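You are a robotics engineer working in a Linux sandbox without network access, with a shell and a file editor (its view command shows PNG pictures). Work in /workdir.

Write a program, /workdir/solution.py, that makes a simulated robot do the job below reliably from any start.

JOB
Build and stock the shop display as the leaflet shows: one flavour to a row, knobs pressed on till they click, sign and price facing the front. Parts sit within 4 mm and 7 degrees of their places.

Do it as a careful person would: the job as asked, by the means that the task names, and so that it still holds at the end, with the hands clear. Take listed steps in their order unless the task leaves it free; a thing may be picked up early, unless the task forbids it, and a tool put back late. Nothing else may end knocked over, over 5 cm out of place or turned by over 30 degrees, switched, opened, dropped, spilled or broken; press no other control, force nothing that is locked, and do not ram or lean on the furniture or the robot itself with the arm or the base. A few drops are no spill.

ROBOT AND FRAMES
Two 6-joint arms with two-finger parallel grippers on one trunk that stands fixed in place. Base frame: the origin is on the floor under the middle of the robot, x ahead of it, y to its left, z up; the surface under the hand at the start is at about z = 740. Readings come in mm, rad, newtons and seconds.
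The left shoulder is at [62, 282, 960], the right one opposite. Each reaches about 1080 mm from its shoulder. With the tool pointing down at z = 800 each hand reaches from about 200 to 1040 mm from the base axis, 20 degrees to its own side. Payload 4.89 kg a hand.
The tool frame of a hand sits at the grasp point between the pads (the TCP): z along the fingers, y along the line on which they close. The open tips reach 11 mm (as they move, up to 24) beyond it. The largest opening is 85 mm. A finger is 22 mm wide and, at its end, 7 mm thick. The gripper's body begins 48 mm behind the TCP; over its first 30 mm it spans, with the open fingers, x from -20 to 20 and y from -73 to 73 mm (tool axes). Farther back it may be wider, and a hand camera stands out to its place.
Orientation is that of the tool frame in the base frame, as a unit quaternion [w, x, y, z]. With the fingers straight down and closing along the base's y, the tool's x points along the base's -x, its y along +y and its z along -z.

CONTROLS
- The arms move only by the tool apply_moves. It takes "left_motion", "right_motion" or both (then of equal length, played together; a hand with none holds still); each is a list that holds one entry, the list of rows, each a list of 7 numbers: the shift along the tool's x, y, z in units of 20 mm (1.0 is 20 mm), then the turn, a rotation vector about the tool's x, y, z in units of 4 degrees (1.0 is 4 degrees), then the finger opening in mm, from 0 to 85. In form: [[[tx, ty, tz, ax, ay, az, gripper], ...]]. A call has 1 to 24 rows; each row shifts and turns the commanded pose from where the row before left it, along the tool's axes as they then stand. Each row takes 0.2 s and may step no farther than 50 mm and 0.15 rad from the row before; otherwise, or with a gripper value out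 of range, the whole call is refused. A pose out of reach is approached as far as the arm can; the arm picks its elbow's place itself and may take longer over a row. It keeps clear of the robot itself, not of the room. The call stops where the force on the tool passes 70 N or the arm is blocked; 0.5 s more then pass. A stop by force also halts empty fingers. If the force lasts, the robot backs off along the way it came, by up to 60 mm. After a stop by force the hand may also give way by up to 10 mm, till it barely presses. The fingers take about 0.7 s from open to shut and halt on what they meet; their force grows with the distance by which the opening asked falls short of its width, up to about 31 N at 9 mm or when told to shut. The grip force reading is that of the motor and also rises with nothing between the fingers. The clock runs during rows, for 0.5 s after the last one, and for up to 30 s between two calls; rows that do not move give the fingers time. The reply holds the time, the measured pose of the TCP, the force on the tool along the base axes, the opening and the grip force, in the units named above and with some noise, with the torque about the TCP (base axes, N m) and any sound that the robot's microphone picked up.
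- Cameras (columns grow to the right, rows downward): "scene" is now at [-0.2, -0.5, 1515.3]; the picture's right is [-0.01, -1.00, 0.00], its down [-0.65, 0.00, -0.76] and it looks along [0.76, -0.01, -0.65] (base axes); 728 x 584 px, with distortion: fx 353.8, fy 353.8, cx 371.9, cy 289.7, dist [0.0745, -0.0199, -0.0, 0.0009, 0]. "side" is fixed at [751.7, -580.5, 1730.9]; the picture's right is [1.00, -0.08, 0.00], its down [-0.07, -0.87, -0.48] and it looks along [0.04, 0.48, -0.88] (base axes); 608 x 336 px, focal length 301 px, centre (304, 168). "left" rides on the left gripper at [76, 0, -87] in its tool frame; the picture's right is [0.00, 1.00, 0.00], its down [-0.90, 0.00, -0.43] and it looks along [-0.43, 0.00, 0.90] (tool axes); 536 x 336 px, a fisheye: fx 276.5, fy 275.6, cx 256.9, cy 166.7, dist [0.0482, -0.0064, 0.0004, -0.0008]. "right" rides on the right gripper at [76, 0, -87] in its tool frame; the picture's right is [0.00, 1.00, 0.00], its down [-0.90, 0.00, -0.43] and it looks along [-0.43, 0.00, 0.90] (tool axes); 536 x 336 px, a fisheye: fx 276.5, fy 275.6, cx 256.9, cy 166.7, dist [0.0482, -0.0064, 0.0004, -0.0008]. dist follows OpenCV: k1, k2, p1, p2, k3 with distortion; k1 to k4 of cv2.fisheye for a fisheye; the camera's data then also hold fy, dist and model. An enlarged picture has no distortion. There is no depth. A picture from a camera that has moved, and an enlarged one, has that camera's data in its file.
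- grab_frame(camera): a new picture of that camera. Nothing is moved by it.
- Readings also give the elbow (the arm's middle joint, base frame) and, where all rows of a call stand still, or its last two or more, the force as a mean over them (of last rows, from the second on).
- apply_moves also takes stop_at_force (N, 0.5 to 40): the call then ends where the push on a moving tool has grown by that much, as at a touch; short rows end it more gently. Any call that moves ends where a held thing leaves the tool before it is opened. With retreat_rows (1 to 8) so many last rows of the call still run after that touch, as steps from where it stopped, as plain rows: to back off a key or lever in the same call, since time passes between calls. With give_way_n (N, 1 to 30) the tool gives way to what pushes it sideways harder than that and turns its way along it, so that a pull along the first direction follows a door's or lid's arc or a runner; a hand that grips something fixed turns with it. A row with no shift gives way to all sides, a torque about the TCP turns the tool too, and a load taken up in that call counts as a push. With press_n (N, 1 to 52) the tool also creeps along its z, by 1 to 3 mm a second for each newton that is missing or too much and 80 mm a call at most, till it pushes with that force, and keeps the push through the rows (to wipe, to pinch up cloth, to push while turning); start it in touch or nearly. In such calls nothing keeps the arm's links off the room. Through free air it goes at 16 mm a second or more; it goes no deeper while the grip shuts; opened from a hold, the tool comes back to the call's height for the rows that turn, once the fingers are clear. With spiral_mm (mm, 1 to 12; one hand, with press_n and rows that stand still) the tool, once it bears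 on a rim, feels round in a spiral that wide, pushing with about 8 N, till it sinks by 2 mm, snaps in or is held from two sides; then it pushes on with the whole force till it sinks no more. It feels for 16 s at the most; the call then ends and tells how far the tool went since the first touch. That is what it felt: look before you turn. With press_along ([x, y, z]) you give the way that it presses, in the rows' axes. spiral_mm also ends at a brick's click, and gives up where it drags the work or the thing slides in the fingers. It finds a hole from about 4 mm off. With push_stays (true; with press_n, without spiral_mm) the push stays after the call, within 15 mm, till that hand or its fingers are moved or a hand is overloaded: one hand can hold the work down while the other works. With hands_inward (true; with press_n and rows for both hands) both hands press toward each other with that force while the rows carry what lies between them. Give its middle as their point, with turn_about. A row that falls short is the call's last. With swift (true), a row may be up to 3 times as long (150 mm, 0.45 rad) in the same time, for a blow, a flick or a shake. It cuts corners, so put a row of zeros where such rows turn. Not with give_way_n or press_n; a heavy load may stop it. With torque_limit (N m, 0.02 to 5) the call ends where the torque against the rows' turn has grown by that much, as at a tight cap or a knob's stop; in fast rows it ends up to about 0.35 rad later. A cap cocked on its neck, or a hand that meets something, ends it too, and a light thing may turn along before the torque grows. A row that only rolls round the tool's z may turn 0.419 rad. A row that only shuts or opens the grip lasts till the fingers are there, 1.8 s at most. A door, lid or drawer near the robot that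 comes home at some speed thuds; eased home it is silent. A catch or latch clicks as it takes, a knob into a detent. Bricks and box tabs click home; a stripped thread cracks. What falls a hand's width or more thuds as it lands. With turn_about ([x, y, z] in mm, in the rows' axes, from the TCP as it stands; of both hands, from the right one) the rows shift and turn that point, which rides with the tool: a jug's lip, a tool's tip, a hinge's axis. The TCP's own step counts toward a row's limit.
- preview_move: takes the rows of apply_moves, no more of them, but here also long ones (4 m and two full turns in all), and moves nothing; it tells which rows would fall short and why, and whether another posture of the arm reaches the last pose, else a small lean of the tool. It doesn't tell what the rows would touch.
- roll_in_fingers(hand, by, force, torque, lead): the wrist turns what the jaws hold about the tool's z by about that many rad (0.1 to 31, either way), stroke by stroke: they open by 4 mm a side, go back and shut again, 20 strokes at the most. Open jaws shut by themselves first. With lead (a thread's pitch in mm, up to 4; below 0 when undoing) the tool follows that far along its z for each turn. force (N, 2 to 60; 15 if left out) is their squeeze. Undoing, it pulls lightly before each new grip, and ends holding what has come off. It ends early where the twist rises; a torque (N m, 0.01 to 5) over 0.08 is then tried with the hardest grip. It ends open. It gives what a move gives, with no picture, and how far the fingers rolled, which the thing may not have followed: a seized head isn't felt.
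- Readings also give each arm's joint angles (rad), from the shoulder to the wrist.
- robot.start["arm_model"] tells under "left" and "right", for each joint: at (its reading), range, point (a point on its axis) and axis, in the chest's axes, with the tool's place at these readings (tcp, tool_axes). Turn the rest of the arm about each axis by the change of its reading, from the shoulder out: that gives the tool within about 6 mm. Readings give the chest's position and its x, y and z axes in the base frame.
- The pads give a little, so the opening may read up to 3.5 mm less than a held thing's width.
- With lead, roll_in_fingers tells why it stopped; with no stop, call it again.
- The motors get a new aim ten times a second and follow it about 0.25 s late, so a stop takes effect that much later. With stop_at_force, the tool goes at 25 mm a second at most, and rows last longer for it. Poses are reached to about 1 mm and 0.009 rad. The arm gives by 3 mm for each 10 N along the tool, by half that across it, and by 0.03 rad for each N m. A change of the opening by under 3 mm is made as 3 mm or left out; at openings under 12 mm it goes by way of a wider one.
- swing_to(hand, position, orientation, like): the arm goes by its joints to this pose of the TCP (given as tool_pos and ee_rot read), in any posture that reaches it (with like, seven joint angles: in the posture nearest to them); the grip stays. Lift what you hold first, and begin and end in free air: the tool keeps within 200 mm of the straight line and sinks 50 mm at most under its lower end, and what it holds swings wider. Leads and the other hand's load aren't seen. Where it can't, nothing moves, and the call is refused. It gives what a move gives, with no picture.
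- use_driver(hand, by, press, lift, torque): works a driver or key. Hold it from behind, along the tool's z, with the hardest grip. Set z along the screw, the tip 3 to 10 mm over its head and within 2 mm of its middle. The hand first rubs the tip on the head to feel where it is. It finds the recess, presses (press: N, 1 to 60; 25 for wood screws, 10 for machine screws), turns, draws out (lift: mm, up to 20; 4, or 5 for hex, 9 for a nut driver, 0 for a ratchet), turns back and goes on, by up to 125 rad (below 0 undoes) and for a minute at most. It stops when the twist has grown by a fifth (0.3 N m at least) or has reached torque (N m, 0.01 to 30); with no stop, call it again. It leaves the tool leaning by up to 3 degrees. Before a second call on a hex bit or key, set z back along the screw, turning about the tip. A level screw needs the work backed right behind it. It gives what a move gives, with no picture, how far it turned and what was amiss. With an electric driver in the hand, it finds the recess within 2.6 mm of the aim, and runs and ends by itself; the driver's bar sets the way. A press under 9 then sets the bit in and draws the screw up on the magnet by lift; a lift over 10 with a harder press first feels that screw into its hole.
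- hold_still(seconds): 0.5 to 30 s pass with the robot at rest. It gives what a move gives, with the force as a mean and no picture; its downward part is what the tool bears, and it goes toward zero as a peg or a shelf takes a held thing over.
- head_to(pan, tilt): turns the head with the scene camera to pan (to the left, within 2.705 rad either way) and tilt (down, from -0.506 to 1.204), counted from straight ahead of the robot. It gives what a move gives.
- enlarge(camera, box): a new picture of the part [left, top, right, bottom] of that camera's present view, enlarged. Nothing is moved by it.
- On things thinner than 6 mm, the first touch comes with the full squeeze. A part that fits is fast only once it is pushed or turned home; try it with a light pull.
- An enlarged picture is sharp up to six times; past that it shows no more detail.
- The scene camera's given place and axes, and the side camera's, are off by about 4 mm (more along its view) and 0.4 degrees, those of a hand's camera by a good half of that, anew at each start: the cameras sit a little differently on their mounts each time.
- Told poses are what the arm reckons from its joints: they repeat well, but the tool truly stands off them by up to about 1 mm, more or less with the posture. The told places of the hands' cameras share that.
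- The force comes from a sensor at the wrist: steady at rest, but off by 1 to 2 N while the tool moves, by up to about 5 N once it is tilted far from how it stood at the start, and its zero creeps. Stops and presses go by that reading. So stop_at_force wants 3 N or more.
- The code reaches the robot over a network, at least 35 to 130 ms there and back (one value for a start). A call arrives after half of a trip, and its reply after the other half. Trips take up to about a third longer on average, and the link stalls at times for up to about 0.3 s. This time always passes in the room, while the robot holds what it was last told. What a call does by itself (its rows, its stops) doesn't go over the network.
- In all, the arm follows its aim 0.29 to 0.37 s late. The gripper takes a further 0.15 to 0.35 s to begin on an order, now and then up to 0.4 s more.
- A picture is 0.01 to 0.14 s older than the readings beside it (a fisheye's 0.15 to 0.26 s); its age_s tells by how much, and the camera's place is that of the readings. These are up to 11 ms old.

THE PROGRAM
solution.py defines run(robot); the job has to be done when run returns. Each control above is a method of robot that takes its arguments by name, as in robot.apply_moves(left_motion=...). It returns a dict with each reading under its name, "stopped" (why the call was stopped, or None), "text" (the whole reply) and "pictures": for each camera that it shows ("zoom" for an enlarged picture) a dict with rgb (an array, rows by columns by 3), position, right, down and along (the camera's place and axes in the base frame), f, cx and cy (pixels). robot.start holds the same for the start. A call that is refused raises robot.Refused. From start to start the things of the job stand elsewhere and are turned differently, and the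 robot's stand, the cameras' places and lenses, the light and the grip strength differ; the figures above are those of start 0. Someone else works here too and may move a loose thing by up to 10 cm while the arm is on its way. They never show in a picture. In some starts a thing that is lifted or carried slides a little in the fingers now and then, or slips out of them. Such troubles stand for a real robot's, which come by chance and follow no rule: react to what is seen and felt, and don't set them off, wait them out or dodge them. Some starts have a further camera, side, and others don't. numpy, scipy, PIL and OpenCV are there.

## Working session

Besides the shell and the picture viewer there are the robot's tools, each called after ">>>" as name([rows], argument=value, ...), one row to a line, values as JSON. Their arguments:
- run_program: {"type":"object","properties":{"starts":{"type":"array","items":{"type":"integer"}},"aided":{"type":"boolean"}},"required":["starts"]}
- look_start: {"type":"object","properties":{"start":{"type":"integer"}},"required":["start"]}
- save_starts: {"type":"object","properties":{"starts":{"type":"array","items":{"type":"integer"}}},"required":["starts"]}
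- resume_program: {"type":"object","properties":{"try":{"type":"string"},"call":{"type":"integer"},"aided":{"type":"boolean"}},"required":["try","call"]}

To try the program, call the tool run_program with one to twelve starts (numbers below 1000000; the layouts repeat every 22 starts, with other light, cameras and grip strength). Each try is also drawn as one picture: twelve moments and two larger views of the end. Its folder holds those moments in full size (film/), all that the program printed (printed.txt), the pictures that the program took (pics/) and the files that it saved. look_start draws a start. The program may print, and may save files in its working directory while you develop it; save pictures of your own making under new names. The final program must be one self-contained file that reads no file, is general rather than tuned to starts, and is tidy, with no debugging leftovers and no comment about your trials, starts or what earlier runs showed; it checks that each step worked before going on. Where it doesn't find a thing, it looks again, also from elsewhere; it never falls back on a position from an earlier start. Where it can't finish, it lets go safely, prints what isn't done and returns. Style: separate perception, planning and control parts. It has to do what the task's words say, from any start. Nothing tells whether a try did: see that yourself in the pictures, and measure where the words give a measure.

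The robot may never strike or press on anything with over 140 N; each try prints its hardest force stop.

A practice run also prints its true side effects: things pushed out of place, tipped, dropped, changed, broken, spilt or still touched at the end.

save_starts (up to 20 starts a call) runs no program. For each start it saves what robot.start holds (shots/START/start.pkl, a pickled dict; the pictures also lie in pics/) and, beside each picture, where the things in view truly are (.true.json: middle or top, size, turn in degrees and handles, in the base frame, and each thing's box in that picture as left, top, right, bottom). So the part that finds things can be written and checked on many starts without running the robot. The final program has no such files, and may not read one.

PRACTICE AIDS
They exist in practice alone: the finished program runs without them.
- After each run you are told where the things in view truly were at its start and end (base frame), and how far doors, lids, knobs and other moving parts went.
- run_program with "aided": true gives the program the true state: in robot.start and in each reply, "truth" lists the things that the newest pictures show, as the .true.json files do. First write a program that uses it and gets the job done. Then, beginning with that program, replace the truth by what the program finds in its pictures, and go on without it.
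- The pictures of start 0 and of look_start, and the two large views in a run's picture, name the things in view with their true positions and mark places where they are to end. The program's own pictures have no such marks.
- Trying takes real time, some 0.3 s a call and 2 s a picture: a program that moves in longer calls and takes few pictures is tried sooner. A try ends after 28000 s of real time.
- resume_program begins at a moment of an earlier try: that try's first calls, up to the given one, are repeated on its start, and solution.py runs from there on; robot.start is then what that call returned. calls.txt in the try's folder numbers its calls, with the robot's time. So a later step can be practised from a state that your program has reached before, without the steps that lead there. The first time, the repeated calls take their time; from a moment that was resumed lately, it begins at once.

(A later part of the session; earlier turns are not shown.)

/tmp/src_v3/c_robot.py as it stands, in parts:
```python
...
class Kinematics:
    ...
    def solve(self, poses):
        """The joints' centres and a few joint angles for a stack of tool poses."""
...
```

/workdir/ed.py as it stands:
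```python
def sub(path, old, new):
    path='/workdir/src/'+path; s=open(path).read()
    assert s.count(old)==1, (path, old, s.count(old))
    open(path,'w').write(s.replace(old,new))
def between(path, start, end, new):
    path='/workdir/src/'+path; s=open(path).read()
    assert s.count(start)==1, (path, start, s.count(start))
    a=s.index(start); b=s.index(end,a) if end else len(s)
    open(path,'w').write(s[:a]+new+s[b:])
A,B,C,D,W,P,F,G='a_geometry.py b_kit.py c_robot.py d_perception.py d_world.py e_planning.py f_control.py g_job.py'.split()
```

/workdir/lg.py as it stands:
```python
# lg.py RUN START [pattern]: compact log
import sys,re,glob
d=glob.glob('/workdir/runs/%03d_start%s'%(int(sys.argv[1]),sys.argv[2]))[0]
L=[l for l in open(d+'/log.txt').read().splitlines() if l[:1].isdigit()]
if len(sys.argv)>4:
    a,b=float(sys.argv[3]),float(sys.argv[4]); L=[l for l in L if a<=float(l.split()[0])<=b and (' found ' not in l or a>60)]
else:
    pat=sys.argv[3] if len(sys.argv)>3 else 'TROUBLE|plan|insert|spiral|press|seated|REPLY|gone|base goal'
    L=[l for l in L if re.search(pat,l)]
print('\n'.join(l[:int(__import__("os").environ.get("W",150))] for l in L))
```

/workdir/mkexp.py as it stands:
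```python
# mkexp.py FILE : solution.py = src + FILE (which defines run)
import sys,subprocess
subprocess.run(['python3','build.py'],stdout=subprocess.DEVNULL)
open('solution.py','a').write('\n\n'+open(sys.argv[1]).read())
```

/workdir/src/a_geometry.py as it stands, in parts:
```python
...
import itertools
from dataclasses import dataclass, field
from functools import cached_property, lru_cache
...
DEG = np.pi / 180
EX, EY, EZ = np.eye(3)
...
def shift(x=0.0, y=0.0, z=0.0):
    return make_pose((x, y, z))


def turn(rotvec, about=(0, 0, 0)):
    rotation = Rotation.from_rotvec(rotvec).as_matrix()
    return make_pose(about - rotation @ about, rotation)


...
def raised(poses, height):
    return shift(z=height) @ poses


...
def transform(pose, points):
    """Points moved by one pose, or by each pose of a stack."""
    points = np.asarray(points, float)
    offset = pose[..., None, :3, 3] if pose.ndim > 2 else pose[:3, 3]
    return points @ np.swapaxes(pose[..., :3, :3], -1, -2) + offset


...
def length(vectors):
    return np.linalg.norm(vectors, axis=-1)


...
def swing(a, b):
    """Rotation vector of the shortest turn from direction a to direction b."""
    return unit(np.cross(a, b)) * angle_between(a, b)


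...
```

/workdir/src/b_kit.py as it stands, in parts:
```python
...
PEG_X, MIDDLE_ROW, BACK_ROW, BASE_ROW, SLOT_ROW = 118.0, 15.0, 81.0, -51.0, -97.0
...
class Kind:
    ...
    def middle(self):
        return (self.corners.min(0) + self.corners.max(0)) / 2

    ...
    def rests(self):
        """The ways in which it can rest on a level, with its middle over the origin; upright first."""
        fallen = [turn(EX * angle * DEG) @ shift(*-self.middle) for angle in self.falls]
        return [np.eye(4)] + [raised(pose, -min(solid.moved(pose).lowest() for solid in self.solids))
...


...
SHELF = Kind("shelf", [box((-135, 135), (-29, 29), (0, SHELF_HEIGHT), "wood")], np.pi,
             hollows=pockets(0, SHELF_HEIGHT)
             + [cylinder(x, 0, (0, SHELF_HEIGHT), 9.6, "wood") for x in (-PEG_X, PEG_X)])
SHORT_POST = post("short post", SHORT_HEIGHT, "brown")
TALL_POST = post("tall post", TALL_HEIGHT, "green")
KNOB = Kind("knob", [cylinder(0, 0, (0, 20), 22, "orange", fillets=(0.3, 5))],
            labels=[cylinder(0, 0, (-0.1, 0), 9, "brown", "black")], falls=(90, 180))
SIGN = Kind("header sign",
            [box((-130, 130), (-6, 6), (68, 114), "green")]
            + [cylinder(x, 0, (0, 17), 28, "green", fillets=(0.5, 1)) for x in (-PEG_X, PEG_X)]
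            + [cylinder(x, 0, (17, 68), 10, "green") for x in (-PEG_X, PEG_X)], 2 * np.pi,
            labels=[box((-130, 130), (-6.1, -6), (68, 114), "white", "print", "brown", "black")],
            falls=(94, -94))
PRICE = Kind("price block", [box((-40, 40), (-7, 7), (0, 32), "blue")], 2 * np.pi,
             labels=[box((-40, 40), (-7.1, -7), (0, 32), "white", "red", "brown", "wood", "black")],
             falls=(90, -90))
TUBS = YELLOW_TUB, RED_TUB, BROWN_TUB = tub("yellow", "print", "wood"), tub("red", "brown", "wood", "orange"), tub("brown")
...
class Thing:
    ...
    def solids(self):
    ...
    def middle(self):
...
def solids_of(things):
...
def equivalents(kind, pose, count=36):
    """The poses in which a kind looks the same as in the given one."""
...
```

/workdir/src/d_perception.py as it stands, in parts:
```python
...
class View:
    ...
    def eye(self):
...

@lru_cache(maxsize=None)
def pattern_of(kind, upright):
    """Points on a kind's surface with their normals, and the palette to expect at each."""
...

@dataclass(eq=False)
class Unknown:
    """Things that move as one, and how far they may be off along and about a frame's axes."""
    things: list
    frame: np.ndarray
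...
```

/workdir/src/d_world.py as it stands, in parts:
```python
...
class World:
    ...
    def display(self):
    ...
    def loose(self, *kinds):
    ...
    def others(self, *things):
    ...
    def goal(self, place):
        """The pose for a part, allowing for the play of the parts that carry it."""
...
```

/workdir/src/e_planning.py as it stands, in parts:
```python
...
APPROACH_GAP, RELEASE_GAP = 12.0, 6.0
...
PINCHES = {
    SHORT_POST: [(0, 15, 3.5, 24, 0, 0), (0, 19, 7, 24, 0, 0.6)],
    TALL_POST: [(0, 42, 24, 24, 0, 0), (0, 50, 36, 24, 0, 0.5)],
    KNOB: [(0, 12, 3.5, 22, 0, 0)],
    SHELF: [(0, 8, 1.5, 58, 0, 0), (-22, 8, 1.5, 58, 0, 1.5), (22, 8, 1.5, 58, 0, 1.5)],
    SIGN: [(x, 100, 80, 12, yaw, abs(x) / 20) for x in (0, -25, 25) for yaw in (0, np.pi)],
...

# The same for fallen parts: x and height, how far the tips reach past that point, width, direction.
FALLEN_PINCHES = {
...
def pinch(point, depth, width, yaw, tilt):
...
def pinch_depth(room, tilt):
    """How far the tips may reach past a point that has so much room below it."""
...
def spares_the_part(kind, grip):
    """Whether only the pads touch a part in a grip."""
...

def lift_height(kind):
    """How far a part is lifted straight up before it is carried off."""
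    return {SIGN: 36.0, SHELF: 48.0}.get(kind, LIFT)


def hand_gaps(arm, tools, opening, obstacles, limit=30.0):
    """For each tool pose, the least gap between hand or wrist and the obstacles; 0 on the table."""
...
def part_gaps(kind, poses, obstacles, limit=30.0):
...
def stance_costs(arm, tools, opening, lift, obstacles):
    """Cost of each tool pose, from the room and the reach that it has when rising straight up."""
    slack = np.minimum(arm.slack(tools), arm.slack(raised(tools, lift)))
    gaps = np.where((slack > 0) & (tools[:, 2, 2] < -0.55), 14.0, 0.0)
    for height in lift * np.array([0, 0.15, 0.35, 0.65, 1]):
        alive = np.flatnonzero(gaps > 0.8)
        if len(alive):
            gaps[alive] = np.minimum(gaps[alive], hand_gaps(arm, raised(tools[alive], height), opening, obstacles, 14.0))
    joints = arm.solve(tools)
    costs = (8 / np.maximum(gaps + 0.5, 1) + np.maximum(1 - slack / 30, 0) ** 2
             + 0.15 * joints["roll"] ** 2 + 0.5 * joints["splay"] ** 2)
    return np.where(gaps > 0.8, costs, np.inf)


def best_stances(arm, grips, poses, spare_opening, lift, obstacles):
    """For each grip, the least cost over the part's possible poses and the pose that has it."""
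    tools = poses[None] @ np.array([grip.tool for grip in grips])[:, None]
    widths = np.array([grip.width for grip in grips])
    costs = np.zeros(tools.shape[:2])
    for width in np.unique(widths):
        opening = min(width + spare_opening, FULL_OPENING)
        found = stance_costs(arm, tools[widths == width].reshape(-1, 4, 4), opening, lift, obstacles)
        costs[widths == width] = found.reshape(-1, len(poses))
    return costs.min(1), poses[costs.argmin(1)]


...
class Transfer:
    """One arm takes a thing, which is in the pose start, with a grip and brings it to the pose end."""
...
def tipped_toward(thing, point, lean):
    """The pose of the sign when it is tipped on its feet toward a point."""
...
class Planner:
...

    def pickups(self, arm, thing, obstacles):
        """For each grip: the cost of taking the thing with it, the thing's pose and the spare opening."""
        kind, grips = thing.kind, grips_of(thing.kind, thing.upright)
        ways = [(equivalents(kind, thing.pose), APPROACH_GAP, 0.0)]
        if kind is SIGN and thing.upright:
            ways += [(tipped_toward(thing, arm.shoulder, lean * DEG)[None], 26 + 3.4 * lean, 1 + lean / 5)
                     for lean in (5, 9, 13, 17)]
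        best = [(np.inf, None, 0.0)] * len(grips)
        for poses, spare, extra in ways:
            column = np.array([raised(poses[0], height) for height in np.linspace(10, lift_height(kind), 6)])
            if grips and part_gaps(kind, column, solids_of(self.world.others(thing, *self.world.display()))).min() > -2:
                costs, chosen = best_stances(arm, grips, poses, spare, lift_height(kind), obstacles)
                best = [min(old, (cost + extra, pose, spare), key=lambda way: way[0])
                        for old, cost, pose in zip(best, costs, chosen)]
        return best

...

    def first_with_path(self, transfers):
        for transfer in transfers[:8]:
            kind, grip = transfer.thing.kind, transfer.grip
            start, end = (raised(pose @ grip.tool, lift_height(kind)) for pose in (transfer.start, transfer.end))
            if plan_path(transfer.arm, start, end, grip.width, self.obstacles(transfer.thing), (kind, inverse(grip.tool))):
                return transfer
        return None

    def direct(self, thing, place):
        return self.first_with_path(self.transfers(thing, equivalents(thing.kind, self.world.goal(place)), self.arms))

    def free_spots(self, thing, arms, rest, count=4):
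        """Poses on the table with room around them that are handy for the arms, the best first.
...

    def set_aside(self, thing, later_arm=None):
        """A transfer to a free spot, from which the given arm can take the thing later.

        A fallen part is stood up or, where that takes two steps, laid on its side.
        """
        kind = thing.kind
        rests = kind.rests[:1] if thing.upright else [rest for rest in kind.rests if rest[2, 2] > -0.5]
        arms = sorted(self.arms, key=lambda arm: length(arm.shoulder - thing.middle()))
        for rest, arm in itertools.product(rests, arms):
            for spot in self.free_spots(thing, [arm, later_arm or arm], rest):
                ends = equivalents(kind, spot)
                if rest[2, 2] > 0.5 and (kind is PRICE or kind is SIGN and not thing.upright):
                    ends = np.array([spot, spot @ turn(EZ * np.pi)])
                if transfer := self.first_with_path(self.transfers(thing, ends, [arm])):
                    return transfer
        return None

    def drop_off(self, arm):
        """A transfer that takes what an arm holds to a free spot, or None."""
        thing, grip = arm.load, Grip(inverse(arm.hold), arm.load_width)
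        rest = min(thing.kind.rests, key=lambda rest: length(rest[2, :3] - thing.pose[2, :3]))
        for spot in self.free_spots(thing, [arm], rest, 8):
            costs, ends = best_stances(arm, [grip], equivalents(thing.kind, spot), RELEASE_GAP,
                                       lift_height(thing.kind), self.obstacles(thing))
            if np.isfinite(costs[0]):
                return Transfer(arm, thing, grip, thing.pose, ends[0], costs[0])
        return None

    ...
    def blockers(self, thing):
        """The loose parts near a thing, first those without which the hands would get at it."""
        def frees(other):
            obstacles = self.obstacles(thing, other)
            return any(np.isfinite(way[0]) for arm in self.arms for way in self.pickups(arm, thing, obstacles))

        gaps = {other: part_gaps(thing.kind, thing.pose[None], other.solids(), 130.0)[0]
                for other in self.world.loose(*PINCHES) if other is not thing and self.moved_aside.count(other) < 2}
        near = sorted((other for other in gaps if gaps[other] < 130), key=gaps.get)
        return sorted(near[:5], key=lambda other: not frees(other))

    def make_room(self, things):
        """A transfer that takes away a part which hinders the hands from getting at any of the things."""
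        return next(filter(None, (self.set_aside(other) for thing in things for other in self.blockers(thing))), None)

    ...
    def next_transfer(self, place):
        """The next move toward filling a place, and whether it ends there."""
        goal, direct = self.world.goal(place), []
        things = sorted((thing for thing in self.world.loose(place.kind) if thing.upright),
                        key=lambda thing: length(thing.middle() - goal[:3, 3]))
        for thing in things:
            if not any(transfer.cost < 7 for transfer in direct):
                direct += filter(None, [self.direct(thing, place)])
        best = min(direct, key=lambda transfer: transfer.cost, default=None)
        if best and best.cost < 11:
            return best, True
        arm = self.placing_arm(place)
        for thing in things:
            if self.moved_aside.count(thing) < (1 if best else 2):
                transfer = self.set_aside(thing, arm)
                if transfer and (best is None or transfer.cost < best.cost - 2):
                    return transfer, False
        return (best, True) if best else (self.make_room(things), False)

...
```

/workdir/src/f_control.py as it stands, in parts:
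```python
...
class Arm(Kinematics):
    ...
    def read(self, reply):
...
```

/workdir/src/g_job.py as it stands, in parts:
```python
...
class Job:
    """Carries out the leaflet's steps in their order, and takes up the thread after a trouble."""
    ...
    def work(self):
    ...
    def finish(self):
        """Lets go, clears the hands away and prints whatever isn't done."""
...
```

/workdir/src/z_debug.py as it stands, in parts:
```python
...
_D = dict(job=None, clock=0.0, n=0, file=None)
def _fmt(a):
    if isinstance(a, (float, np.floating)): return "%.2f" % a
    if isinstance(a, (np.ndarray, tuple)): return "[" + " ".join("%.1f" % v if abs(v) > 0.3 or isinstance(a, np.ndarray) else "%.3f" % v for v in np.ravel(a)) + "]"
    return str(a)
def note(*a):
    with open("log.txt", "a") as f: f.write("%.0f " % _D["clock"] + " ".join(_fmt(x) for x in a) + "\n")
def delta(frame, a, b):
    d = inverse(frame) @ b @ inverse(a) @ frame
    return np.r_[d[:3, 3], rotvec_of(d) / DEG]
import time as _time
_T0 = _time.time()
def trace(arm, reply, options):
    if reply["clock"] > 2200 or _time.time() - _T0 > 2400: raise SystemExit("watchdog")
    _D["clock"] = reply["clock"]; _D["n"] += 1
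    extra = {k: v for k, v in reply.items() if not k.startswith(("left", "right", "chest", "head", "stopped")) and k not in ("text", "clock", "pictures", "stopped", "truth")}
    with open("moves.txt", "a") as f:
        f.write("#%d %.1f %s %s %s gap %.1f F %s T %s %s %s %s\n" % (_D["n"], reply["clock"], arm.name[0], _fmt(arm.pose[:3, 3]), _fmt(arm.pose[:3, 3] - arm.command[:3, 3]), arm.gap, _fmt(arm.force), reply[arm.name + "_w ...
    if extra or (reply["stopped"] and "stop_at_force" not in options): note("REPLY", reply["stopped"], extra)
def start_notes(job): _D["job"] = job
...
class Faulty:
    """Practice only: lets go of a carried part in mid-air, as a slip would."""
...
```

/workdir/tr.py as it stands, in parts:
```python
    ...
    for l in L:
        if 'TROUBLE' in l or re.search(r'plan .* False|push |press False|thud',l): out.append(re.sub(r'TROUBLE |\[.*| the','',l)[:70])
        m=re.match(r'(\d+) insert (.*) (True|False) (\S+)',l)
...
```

```bash
cd /workdir && python3 - <<'E'
from ed import *
between(P,'''# The same for fallen parts''','''

@dataclass(eq=False)
class Grip:''','''# The same for fallen parts: x and height of the point, the axis along which the pads close, and width.
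FALLEN_PINCHES = {
    SHORT_POST: [(0, 13, EY, 24), (0, 19, EY, 24), (0, 24.5, EZ, 49)],
    TALL_POST: [(0, 36, EY, 24)],
    KNOB: [(0, 8, EY, 22), (0, 12, EY, 22), (0, 10, EZ, 20)],
    SHELF: [],
    SIGN: [(-PEG_X, 40, EX, 10), (PEG_X, 40, EX, 10), (0, 91, EZ, 46)],
    PRICE: [(0, 13, EX, 80), (0, 19, EX, 80), (0, 16, EZ, 32)],
    **{kind: [(0, 46, EY, 52), (0, 20, EY, 47), (0, 26, EZ, 52)] for kind in TUBS}}
''')
between(P,'''@lru_cache(maxsize=None)
def grips_of(''','''def lift_height(''','''def upright_grips(kind):
    return [Grip(pinch((x, 0, height), depth, width, yaw, tilt), width, cost + (tilt / (28 * DEG)) ** 2)
            for x, height, lowest, width, yaw, cost in PINCHES[kind] for tilt in np.arange(-48, 49, 8) * DEG
            if (depth := pinch_depth(height - lowest, tilt)) > 2]


def fallen_grips(kind):
    """Grips from all round each line of closing; shallow ones cost more."""
    grips = []
    for x, height, axis, width in FALLEN_PINCHES[kind]:
        frame = shift(x, 0, height) @ turn(swing(EY, axis))
        tilts = np.arange(0, 360, 12) if kind.period or axis is not EZ else [0]
        yaws = (0, np.pi) if kind.period or axis is EZ else [0]
        for tilt, yaw, depth in itertools.product(tilts, yaws, (10, 3.5) if kind in TUBS else (5, 2, -1.5)):
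            slanted = abs(np.sin(2 * tilt * DEG)) > 0.9 and axis is not EZ
            if depth > 0 or slanted:
                grips.append(Grip(frame @ pinch((0, 0, 0), depth, width, yaw, tilt * DEG), width, 0.15 * (10 - depth)))
    return grips


@lru_cache(maxsize=None)
def grips_of(kind, upright=True):
    return [grip for grip in (upright_grips if upright else fallen_grips)(kind) if spares_the_part(kind, grip)]


''')
between(P,'''    def pickups(self, arm, thing, obstacles):''','''    def first_with_path(''','''    def pickups(self, thing, *but):
        """For each arm and grip that can take a thing, a transfer that goes no farther."""
        kind, grips, lift = thing.kind, grips_of(thing.kind, thing.upright), lift_height(thing.kind)
        obstacles = self.obstacles(thing, *but)
        neighbours = solids_of(self.world.others(thing, *but, *self.world.display()))
        best = {}
        for arm in self.arms if grips else ():
            ways = [(equivalents(kind, thing.pose), APPROACH_GAP, 0.0)]
            if kind is SIGN and thing.upright:
                ways += [(tipped_toward(thing, arm.shoulder, lean * DEG)[None], 26 + 3.4 * lean, 1 + lean / 5)
                         for lean in (5, 9, 13, 17)]
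            for poses, spare, extra in ways:
                column = np.array([raised(poses[0], height) for height in np.linspace(10, lift, 6)])
                if part_gaps(kind, column, neighbours).min() < -2:
                    continue
                for grip, cost, pose in zip(grips, *best_stances(arm, grips, poses, spare, lift, obstacles)):
                    transfer = Transfer(arm, thing, grip, pose, pose, grip.cost + cost + extra, spare)
                    best[arm, grip] = min(transfer, best.get((arm, grip), transfer), key=lambda option: option.cost)
        return [transfer for transfer in best.values() if np.isfinite(transfer.cost)]

    def transfers(self, pickups, ends):
        """The ways to carry on from the pickups to any of the poses, the cheapest first."""
        found = []
        for arm in self.arms:
            if own := [pickup for pickup in pickups if pickup.arm is arm]:
                thing = own[0].thing
                stances = best_stances(arm, [pickup.grip for pickup in own], ends, RELEASE_GAP,
                                       lift_height(thing.kind), self.obstacles(thing))
                found += [replace(pickup, end=end, cost=pickup.cost + cost)
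                          for pickup, cost, end in zip(own, *stances) if np.isfinite(cost)]
        return sorted(found, key=lambda transfer: transfer.cost)

''')
sub(A,"from dataclasses import dataclass, field","from dataclasses import dataclass, replace")
sub(P,"self.first_with_path(self.transfers(thing, equivalents(thing.kind, self.world.goal(place)), self.arms))","self.first_with_path(self.transfers(self.pickups(thing), equivalents(thing.kind, self.world.goal(place))))")
between(P,'''    def set_aside(self''','''    def drop_off(''','''    def to_free_spots(self, pickups, rest, later_arm=None):
        """Transfers to free spots, from which the given arm can take the thing later."""
        for arm in sorted({pickup.arm for pickup in pickups}, key=lambda arm: length(arm.shoulder - pickups[0].start[:3, 3])):
            own = [pickup for pickup in pickups if pickup.arm is arm]
            thing = own[0].thing
            for spot in self.free_spots(thing, [arm, later_arm or arm], rest):
                ends = equivalents(thing.kind, spot)
                if thing.kind is PRICE or not thing.upright:
                    ends = np.vstack([ends, turn(EZ * np.pi, transform(spot, thing.kind.middle)) @ ends])
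                if transfer := self.first_with_path(self.transfers(own, ends)):
                    yield transfer

    def stand_aside(self, thing, later_arm=None):
        """A transfer that stands a thing on a free spot, or None."""
        return next(self.to_free_spots(self.pickups(thing), np.eye(4), later_arm), None)

    def set_aside(self, thing):
        """The same, or else a first step: a fallen part is laid where it can be stood up from."""
        if (transfer := self.stand_aside(thing)) or thing.upright:
            return transfer
        pickups, pose = self.pickups(thing), thing.pose
        for rest in thing.kind.rests[1:]:
            for transfer in self.to_free_spots(pickups, rest):
                thing.pose = transfer.end
                helps = self.stand_aside(thing) if rest[2, 2] > -0.5 else self.moved_aside.count(thing) < 2
                thing.pose = pose
                if helps:
                    return transfer
        return None

''')
sub(P,"transfer = self.set_aside(thing, arm)","transfer = self.stand_aside(thing, arm)")
between(P,'''        """The loose parts near a thing, first those''','''    def make_room(''','''        """The loose parts near a thing, first those without which the hands would get at it better."""
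        gaps = {other: part_gaps(thing.kind, thing.pose[None], other.solids(), 110.0)[0]
                for other in self.world.loose(*PINCHES) if other is not thing and self.moved_aside.count(other) < 2}
        near = sorted((other for other in gaps if gaps[other] < 110), key=gaps.get)
        return sorted(near[:5], key=lambda other: -len(self.pickups(thing, other)))

''')
between(P,'''    """Cost of each tool pose, from the room''','''def best_stances(''','''    """Cost of each tool pose, from the room and the reach that it has when rising straight up."""
    costs, steep = np.full(len(tools), np.inf), tools[:, 2, 2] < -0.55
    tools = tools[steep]
    slack = np.minimum(arm.slack(tools), arm.slack(raised(tools, lift)))
    gaps = np.where(slack > 0, 14.0, 0.0)
    for height in lift * np.array([0, 0.15, 0.35, 0.65, 1]):
        alive = np.flatnonzero(gaps > 0.8)
        if len(alive):
            gaps[alive] = np.minimum(gaps[alive], hand_gaps(arm, raised(tools[alive], height), opening, obstacles, 14.0))
    joints = arm.solve(tools)
    costs[steep] = (np.where(gaps > 0.8, 8 / np.maximum(gaps + 0.5, 1), np.inf) + np.maximum(1 - slack / 30, 0) ** 2
                    + 0.15 * joints["roll"] ** 2 + 0.5 * joints["splay"] ** 2)
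    return costs


''')
E
(timeout 500 python3 exp/fallsim.py short,tall,knob,price 10 > /tmp/a.txt 2>&1 &) ; timeout 500 python3 exp/fallsim.py yellow,brown,header 10; sleep 25; cat /tmp/a.txt
```

```text
yellow tub 86.6 32s FAIL(b s9 [-73. 148.] [-0.8 -0.6] h0) u u u u lu lu lu lu lu
yellow tub 180 79s lu lu FAIL(llbbbb s6 [-165.  114.] [0. 0.] h0) FAIL( s7 [-261.  367.] [0. 0.] h0) lu lu FAIL(bb s7 [-54.  43.] [-0. -0.] h20) lu lu lu
brown tub 86.6 28s u u u lu u blu u lu u u
brown tub 180 54s lu lu lu lu lu lu lu lu lu lu
header sign 94 37s u FAIL( s1 [278. 235.] [0.8 0.5] h0) u u FAIL( s10 [417. 278.] [-0.3  1. ] h0) u FAIL( s2 [237. 274.] [-0.6 -0.8] h0) u FAIL( s8 [216. 194.] [0.9 0.5] h0) u
header sign -94 45s lu u u lu u u u lu FAIL( s5 [374. 285.] [0. 1.] h0) u
short post 90 29s FAIL(bbbb s9 [380. 188.] [ 0.8 -0.6] h0) u u u u lu u u u FAIL( s10 [134. 317.] [0.8 0.7] h0)
tall post 90 38s u FAIL(bbbb s10 [584. 153.] [0.9 0.5] h0) lu lu u u FAIL( s9 [308. 323.] [-0.7  0.7] h0) u FAIL(bbbb s9 [241. 208.] [ 0.8 -0.6] h0) u
knob 90 36s u u u lu u llu u u u u
knob 180 37s lu FAIL( s5 [-45. -15.] [0. 0.] h20) FAIL( s7 [135.  30.] [-0. -0.] h0) lu FAIL( s1 [17. -8.] [0. 0.] h20) lu lu lu lu FAIL( s7 [140. -44.] [ 0. -0.] h0)
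price block 90 22s u u u u u u u u u FAIL(bb s3 [320.  81.] [-0.6  0.8] h0)
price block -90 30s u u FAIL( s8 [-369.   27.] [0.2 1. ] h0) u blu u u lu u lu
```

```bash
cd /workdir && cat > exp/faulty.py <<'E'
def run(robot):
    job = Job(Faulty(robot, dict(tub=0.16, post=0.25, knob=0.25, shelf=0.15, block=0.35, sign=0.25)))
    start_notes(job)
    job.work()
    job.finish()
E
sed -i 's/reply\["clock"\] > 2200 or _time.time() - _T0 > 2400/reply["clock"] > 4000 or _time.time() - _T0 > 3000/' src/z_debug.py
sed -i "s/if 'TROUBLE' in l or re.search(r'plan/if 'TROUBLE' in l or re.search(r'INJ|identified|plan/" tr.py
python3 mkexp.py exp/faulty.py
```

```text
(no output)
```

>>> run_program(starts=[2,4,6,8])

```text
start 2: the program crashed; ended at 67 s after 24 calls; force stops 0; side effects: none; picture: runs/020_start2/film.png
truly, at the start (base frame, mm): display base middle [840.0, -150.0, 756.0], turned -90.0 degrees; short post middle [832.0, -339.0, 764.0], turned -147.0 degrees; short post middle [1085.0, -369.0, 764.0], turned -118.0 degrees; display shelf middle [679.0, -480.0, 746.0], turned -91.0 degrees; tall post middle [882.0, -396.0, 781.0], turned -79.0 degrees; tall post middle [600.0, -411.0, 781.0], turned 80.0 degrees; display shelf middle [817.0, -586.0, 746.0], turned -113.0 degrees; header sign middle [950.0, -461.0, 797.0], turned -84.0 degrees; price block middle [678.0, -134.0, 756.0], turned -85.0 degrees; spiral cracker tub middle [933.0, 58.0, 766.0], turned -47.0 degrees; spiral cracker tub middle [940.0, 150.0, 766.0], turned -56.0 degrees; spiral cracker tub middle [668.0, -34.0, 766.0], turned 158.0 degrees; macaroni tub middle [794.0, 239.0, 766.0], turned 89.0 degrees; macaroni tub middle [701.0, 357.0, 766.0], turned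 77.0 degrees; macaroni tub middle [901.0, 284.0, 766.0], turned 45.0 degrees; cheese stick tub middle [672.0, 78.0, 766.0], turned 164.0 degrees
truly, at the end (base frame, mm): display base middle [840.0, -150.0, 756.0], turned -90.0 degrees; short post middle [832.0, -339.0, 764.0], turned -147.0 degrees; short post middle [1085.0, -369.0, 764.0], turned -118.0 degrees; display shelf middle [679.0, -480.0, 746.0], turned -91.0 degrees; tall post middle [882.0, -396.0, 781.0], turned -79.0 degrees; tall post middle [600.0, -411.0, 781.0], turned 80.0 degrees; display shelf middle [817.0, -586.0, 746.0], turned -113.0 degrees; header sign middle [950.0, -461.0, 797.0], turned -84.0 degrees; price block middle [678.0, -134.0, 756.0], turned -85.0 degrees; spiral cracker tub middle [933.0, 58.0, 766.0], turned -47.0 degrees; spiral cracker tub middle [940.0, 150.0, 766.0], turned -56.0 degrees; spiral cracker tub middle [668.0, -34.0, 766.0], turned 158.0 degrees; macaroni tub middle [794.0, 239.0, 766.0], turned 89.0 degrees; macaroni tub middle [701.0, 357.0, 766.0], turned 77.0 degrees; macaroni tub middle [901.0, 284.0, 766.0], turned 45.0 degrees; cheese stick tub middle [672.0, 78.0, 766.0], turned 164.0 degrees
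Traceback (most recent call last):
  File "solution.py", line 2530, in run
    job.work()
    ~~~~~~~~^^
  File "solution.py", line 2446, in work
    troubles = 0 if ready and self.attempt(self.next_move) else troubles + 1
                              ~~~~~~~~~~~~^^^^^^^^^^^^^^^^
  File "solution.py", line 2435, in attempt
    action(*arguments)
    ~~~~~~^^^^^^^^^^^^
  File "solution.py", line 2410, in next_move
    self.scout.inspect(unsure[0])
    ~~~~~~~~~~~~~~~~~~^^^^^^^^^^^
  File "solution.py", line 2039, in inspect
    if not self.identify(thing.middle(), [thing.kind], thing):
           ~~~~~~~~~~~~~^^^^^^^^^^^^^^^^^^^^^^^^^^^^^^^^^^^^^
  File "solution.py", line 2032, in identify
    note("identified", point, thing and (thing.kind.name, thing.middle(), thing.pose[:3, 2]))  #D
    ~~~~^^^^^^^^^^^^^^^^^^^^^^^^^^^^^^^^^^^^^^^^^^^^^^^^^^^^^^^^^^^^^^^^^^^^^^^^^^^^^^^^^^^^^
  File "solution.py", line 2481, in note
    with open("log.txt", "a") as f: f.write("%.0f " % _D["clock"] + " ".join(_fmt(x) for x in a) + "\n")
                                                                    ~~~~~~~~^^^^^^^^^^^^^^^^^^^^
  File "solution.py", line 2481, in <genexpr>
    with open("log.txt", "a") as f: f.write("%.0f " % _D["clock"] + " ".join(_fmt(x) for x in a) + "\n")
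                                                                             ~~~~^^^
  File "solution.py", line 2478, in _fmt
    if isinstance(a, (np.ndarray, tuple)): return "[" + " ".join("%.1f" % v if abs(v) > 0.3 or isinstance(a, np.ndarray) else "%.3f" % v for v in np.ravel(a)) + "]"
                                                                                                                                                  ~~~~~~~~^^^
ValueError: setting an array element with a sequence. The requested array has an inhomogeneous shape after 1 dimensions. The detected shape was (3,) + inhomogeneous part.

start 4: the program crashed; ended at 88 s after 33 calls; force stops 0; side effects: none; picture: runs/020_start4/film.png
truly, at the start (base frame, mm): display base middle [851.0, -55.0, 756.0], turned -90.0 degrees; short post middle [642.0, -58.0, 764.0], turned 66.0 degrees; short post middle [1048.0, -385.0, 764.0], turned -154.0 degrees; display shelf middle [665.0, -363.0, 746.0], turned -94.0 degrees; tall post middle [919.0, -260.0, 781.0], turned -59.0 degrees; tall post middle [870.0, -382.0, 781.0], turned 120.0 degrees; display shelf middle [787.0, -350.0, 746.0], turned -90.0 degrees; header sign middle [967.0, -376.0, 797.0], turned -89.0 degrees; price block middle [621.0, 114.0, 756.0], turned -116.0 degrees; spiral cracker tub middle [876.0, 310.0, 766.0], turned 169.0 degrees; spiral cracker tub middle [720.0, 307.0, 766.0], turned -5.0 degrees; spiral cracker tub middle [802.0, 168.0, 766.0], turned -114.0 degrees; macaroni tub middle [693.0, 91.0, 766.0], turned 176.0 degrees; macaroni tub middle [973.0, 345.0, 766.0], turned -43.0 degrees; macaroni tub middle [718.0, 202.0, 766.0], turned -117.0 degrees; cheese stick tub middle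 [919.0, 227.0, 766.0], turned 134.0 degrees
truly, at the end (base frame, mm): display base middle [851.0, -55.0, 756.0], turned -90.0 degrees; short post middle [642.0, -58.0, 764.0], turned 66.0 degrees; short post middle [1048.0, -385.0, 764.0], turned -154.0 degrees; display shelf middle [665.0, -363.0, 746.0], turned -94.0 degrees; tall post middle [919.0, -260.0, 781.0], turned -59.0 degrees; tall post middle [870.0, -382.0, 781.0], turned 120.0 degrees; display shelf middle [787.0, -350.0, 746.0], turned -90.0 degrees; header sign middle [967.0, -376.0, 797.0], turned -89.0 degrees; price block middle [621.0, 114.0, 756.0], turned -116.0 degrees; spiral cracker tub middle [876.0, 310.0, 766.0], turned 169.0 degrees; spiral cracker tub middle [720.0, 307.0, 766.0], turned -5.0 degrees; spiral cracker tub middle [802.0, 168.0, 766.0], turned -114.0 degrees; macaroni tub middle [693.0, 91.0, 766.0], turned 176.0 degrees; macaroni tub middle [973.0, 345.0, 766.0], turned -43.0 degrees; macaroni tub middle [718.0, 202.0, 766.0], turned -117.0 degrees; cheese stick tub middle [919.0, 227.0, 766.0], turned 134.0 degrees
Traceback (most recent call last):
  File "solution.py", line 2530, in run
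    job.work()
    ~~~~~~~~^^
  File "solution.py", line 2446, in work
    troubles = 0 if ready and self.attempt(self.next_move) else troubles + 1
                              ~~~~~~~~~~~~^^^^^^^^^^^^^^^^
  File "solution.py", line 2435, in attempt
    action(*arguments)
    ~~~~~~^^^^^^^^^^^^
  File "solution.py", line 2410, in next_move
    self.scout.inspect(unsure[0])
    ~~~~~~~~~~~~~~~~~~^^^^^^^^^^^
  File "solution.py", line 2039, in inspect
    if not self.identify(thing.middle(), [thing.kind], thing):
           ~~~~~~~~~~~~~^^^^^^^^^^^^^^^^^^^^^^^^^^^^^^^^^^^^^
  File "solution.py", line 2032, in identify
    note("identified", point, thing and (thing.kind.name, thing.middle(), thing.pose[:3, 2]))  #D
    ~~~~^^^^^^^^^^^^^^^^^^^^^^^^^^^^^^^^^^^^^^^^^^^^^^^^^^^^^^^^^^^^^^^^^^^^^^^^^^^^^^^^^^^^^
  File "solution.py", line 2481, in note
    with open("log.txt", "a") as f: f.write("%.0f " % _D["clock"] + " ".join(_fmt(x) for x in a) + "\n")
                                                                    ~~~~~~~~^^^^^^^^^^^^^^^^^^^^
  File "solution.py", line 2481, in <genexpr>
    with open("log.txt", "a") as f: f.write("%.0f " % _D["clock"] + " ".join(_fmt(x) for x in a) + "\n")
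                                                                             ~~~~^^^
  File "solution.py", line 2478, in _fmt
    if isinstance(a, (np.ndarray, tuple)): return "[" + " ".join("%.1f" % v if abs(v) > 0.3 or isinstance(a, np.ndarray) else "%.3f" % v for v in np.ravel(a)) + "]"
                                                                                                                                                  ~~~~~~~~^^^
ValueError: setting an array element with a sequence. The requested array has an inhomogeneous shape after 1 dimensions. The detected shape was (3,) + inhomogeneous part.

start 6: the program crashed; ended at 72 s after 24 calls; force stops 0; side effects: none; picture: runs/020_start6/film.png
truly, at the start (base frame, mm): display base middle [870.0, -9.0, 756.0], turned -85.0 degrees; short post middle [1075.0, -279.0, 764.0], turned 17.0 degrees; short post middle [669.0, -270.0, 764.0], turned 137.0 degrees; display shelf middle [731.0, -327.0, 746.0], turned -90.0 degrees; tall post middle [930.0, -471.0, 781.0], turned -114.0 degrees; tall post middle [961.0, -327.0, 781.0], turned 178.0 degrees; display shelf middle [847.0, -313.0, 746.0], turned -95.0 degrees; header sign middle [1006.0, -356.0, 797.0], turned -89.0 degrees; price block middle [689.0, 135.0, 756.0], turned 72.0 degrees; spiral cracker tub middle [808.0, 206.0, 766.0], turned -164.0 degrees; spiral cracker tub middle [714.0, 440.0, 766.0], turned -55.0 degrees; spiral cracker tub middle [1066.0, 352.0, 766.0], turned 81.0 degrees; macaroni tub middle [966.0, 362.0, 766.0], turned -30.0 degrees; macaroni tub middle [869.0, 406.0, 766.0], turned 57.0 degrees; macaroni tub middle [719.0, 269.0, 766.0], turned 129.0 degrees; cheese stick tub middle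 [929.0, 229.0, 766.0], turned 170.0 degrees
truly, at the end (base frame, mm): display base middle [870.0, -9.0, 756.0], turned -85.0 degrees; short post middle [1075.0, -279.0, 764.0], turned 17.0 degrees; short post middle [669.0, -270.0, 764.0], turned 137.0 degrees; display shelf middle [731.0, -327.0, 746.0], turned -90.0 degrees; tall post middle [930.0, -471.0, 781.0], turned -114.0 degrees; tall post middle [961.0, -327.0, 781.0], turned 178.0 degrees; display shelf middle [847.0, -313.0, 746.0], turned -95.0 degrees; header sign middle [1006.0, -356.0, 797.0], turned -89.0 degrees; price block middle [689.0, 135.0, 756.0], turned 72.0 degrees; spiral cracker tub middle [808.0, 206.0, 766.0], turned -164.0 degrees; spiral cracker tub middle [714.0, 440.0, 766.0], turned -55.0 degrees; spiral cracker tub middle [1066.0, 352.0, 766.0], turned 81.0 degrees; macaroni tub middle [966.0, 362.0, 766.0], turned -30.0 degrees; macaroni tub middle [869.0, 406.0, 766.0], turned 57.0 degrees; macaroni tub middle [719.0, 269.0, 766.0], turned 129.0 degrees; cheese stick tub middle [929.0, 229.0, 766.0], turned 170.0 degrees
Traceback (most recent call last):
  File "solution.py", line 2530, in run
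    job.work()
    ~~~~~~~~^^
  File "solution.py", line 2446, in work
    troubles = 0 if ready and self.attempt(self.next_move) else troubles + 1
                              ~~~~~~~~~~~~^^^^^^^^^^^^^^^^
  File "solution.py", line 2435, in attempt
    action(*arguments)
    ~~~~~~^^^^^^^^^^^^
  File "solution.py", line 2410, in next_move
    self.scout.inspect(unsure[0])
    ~~~~~~~~~~~~~~~~~~^^^^^^^^^^^
  File "solution.py", line 2039, in inspect
    if not self.identify(thing.middle(), [thing.kind], thing):
           ~~~~~~~~~~~~~^^^^^^^^^^^^^^^^^^^^^^^^^^^^^^^^^^^^^
  File "solution.py", line 2032, in identify
    note("identified", point, thing and (thing.kind.name, thing.middle(), thing.pose[:3, 2]))  #D
    ~~~~^^^^^^^^^^^^^^^^^^^^^^^^^^^^^^^^^^^^^^^^^^^^^^^^^^^^^^^^^^^^^^^^^^^^^^^^^^^^^^^^^^^^^
  File "solution.py", line 2481, in note
    with open("log.txt", "a") as f: f.write("%.0f " % _D["clock"] + " ".join(_fmt(x) for x in a) + "\n")
                                                                    ~~~~~~~~^^^^^^^^^^^^^^^^^^^^
  File "solution.py", line 2481, in <genexpr>
    with open("log.txt", "a") as f: f.write("%.0f " % _D["clock"] + " ".join(_fmt(x) for x in a) + "\n")
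                                                                             ~~~~^^^
  File "solution.py", line 2478, in _fmt
    if isinstance(a, (np.ndarray, tuple)): return "[" + " ".join("%.1f" % v if abs(v) > 0.3 or isinstance(a, np.ndarray) else "%.3f" % v for v in np.ravel(a)) + "]"
                                                                                                                                                  ~~~~~~~~^^^
ValueError: setting an array element with a sequence. The requested array has an inhomogeneous shape after 1 dimensions. The detected shape was (3,) + inhomogeneous part.

start 8: the program crashed; ended at 73 s after 25 calls; force stops 0; side effects: none; picture: runs/020_start8/film.png
truly, at the start (base frame, mm): display base middle [881.0, -46.0, 756.0], turned -91.0 degrees; short post middle [673.0, 18.0, 764.0], turned 33.0 degrees; short post middle [837.0, -250.0, 764.0], turned -155.0 degrees; display shelf middle [670.0, -348.0, 746.0], turned -93.0 degrees; tall post middle [891.0, -501.0, 781.0], turned -13.0 degrees; tall post middle [917.0, -311.0, 781.0], turned 89.0 degrees; display shelf middle [767.0, -366.0, 746.0], turned -94.0 degrees; header sign middle [1029.0, -359.0, 797.0], turned -122.0 degrees; price block middle [717.0, 89.0, 756.0], turned -90.0 degrees; spiral cracker tub middle [1034.0, 332.0, 766.0], turned 10.0 degrees; spiral cracker tub middle [637.0, 319.0, 766.0], turned 97.0 degrees; spiral cracker tub middle [814.0, 216.0, 766.0], turned -97.0 degrees; macaroni tub middle [938.0, 244.0, 766.0], turned -174.0 degrees; macaroni tub middle [822.0, 465.0, 766.0], turned 42.0 degrees; macaroni tub middle [690.0, 199.0, 766.0], turned -134.0 degrees; cheese stick tub middle [902.0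, 159.0, 766.0], turned -147.0 degrees
truly, at the end (base frame, mm): display base middle [881.0, -46.0, 756.0], turned -91.0 degrees; short post middle [673.0, 18.0, 764.0], turned 33.0 degrees; short post middle [837.0, -250.0, 764.0], turned -155.0 degrees; display shelf middle [670.0, -348.0, 746.0], turned -93.0 degrees; tall post middle [891.0, -501.0, 781.0], turned -13.0 degrees; tall post middle [917.0, -311.0, 781.0], turned 89.0 degrees; display shelf middle [767.0, -366.0, 746.0], turned -94.0 degrees; header sign middle [1029.0, -359.0, 797.0], turned -122.0 degrees; price block middle [717.0, 89.0, 756.0], turned -90.0 degrees; spiral cracker tub middle [1034.0, 332.0, 766.0], turned 10.0 degrees; spiral cracker tub middle [637.0, 319.0, 766.0], turned 97.0 degrees; spiral cracker tub middle [814.0, 216.0, 766.0], turned -97.0 degrees; macaroni tub middle [938.0, 244.0, 766.0], turned -174.0 degrees; macaroni tub middle [822.0, 465.0, 766.0], turned 42.0 degrees; macaroni tub middle [690.0, 199.0, 766.0], turned -134.0 degrees; cheese stick tub middle [902.0, 159.0, 766.0], turned -147.0 degrees
Traceback (most recent call last):
  File "solution.py", line 2530, in run
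    job.work()
    ~~~~~~~~^^
  File "solution.py", line 2446, in work
    troubles = 0 if ready and self.attempt(self.next_move) else troubles + 1
                              ~~~~~~~~~~~~^^^^^^^^^^^^^^^^
  File "solution.py", line 2435, in attempt
    action(*arguments)
    ~~~~~~^^^^^^^^^^^^
  File "solution.py", line 2410, in next_move
    self.scout.inspect(unsure[0])
    ~~~~~~~~~~~~~~~~~~^^^^^^^^^^^
  File "solution.py", line 2039, in inspect
    if not self.identify(thing.middle(), [thing.kind], thing):
           ~~~~~~~~~~~~~^^^^^^^^^^^^^^^^^^^^^^^^^^^^^^^^^^^^^
  File "solution.py", line 2032, in identify
    note("identified", point, thing and (thing.kind.name, thing.middle(), thing.pose[:3, 2]))  #D
    ~~~~^^^^^^^^^^^^^^^^^^^^^^^^^^^^^^^^^^^^^^^^^^^^^^^^^^^^^^^^^^^^^^^^^^^^^^^^^^^^^^^^^^^^^
  File "solution.py", line 2481, in note
    with open("log.txt", "a") as f: f.write("%.0f " % _D["clock"] + " ".join(_fmt(x) for x in a) + "\n")
                                                                    ~~~~~~~~^^^^^^^^^^^^^^^^^^^^
  File "solution.py", line 2481, in <genexpr>
    with open("log.txt", "a") as f: f.write("%.0f " % _D["clock"] + " ".join(_fmt(x) for x in a) + "\n")
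                                                                             ~~~~^^^
  File "solution.py", line 2478, in _fmt
    if isinstance(a, (np.ndarray, tuple)): return "[" + " ".join("%.1f" % v if abs(v) > 0.3 or isinstance(a, np.ndarray) else "%.3f" % v for v in np.ravel(a)) + "]"
                                                                                                                                                  ~~~~~~~~^^^
ValueError: setting an array element with a sequence. The requested array has an inhomogeneous shape after 1 dimensions. The detected shape was (3,) + inhomogeneous part.
```

```bash
cd /workdir && python3 - <<'E'
from ed import *
sub(G,'''note("identified", point, thing and (thing.kind.name, thing.middle(), thing.pose[:3, 2]))  #D''','''note("identified", *((thing.kind.name, "up %.2f" % thing.pose[2, 2], thing.middle()) if thing else (None, point)))  #D''')
sub('z_debug.py','''def _fmt(a):
''','''def _fmt(a):
    try: return _fmt0(a)
    except Exception: return str(a)
def _guarded(run):
    def wrapped(robot):
        try: run(robot)
        except Exception:
            import traceback; text = traceback.format_exc(); note("CRASH", text)
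            raise SystemExit("CRASH " + " | ".join(text.splitlines()[-4:])[:300])
    return wrapped
def _fmt0(a):
''')
s=open('src/z_debug.py').read()+"run = _guarded(run)\n"; open('src/z_debug.py','w').write(s)
s=open('exp/faulty.py').read()+"run = _guarded(run)\n"; open('exp/faulty.py','w').write(s)
E
python3 mkexp.py exp/faulty.py; python3 lg.py 20 4 30 90 | cut -c1-130 | tail -22
```

```text
41 pic 16 right
45 pic 18 right
49 pic 20 right
49 calibration 0.98
62 pic 22 scene
62 pic 23 scene
62 pic 24 scene
69 pic 26 right
73 pic 28 right
82 pic 31 left
88 pic 33 left
88   lies price block [576.0 174.3 734.1] 0.26 0.37 212 0.75
88   lies price block [576.0 174.3 734.1] 0.26 0.37 212 -0.99
88   lies price block [564.6 98.8 743.9] 0.02 0.07 192 0.96
88   lies price block [564.6 98.8 743.9] 0.02 0.07 192 -0.98
88   lies price block [622.1 112.8 757.5] 0.99 0.95 197 0.97
88   lies price block [622.1 112.8 757.5] 0.99 0.95 197 0.97
88   lies price block [622.1 112.7 757.3] 0.99 0.98 190 0.95
88   lies price block [622.1 112.7 757.3] 0.99 0.98 190 0.96
```

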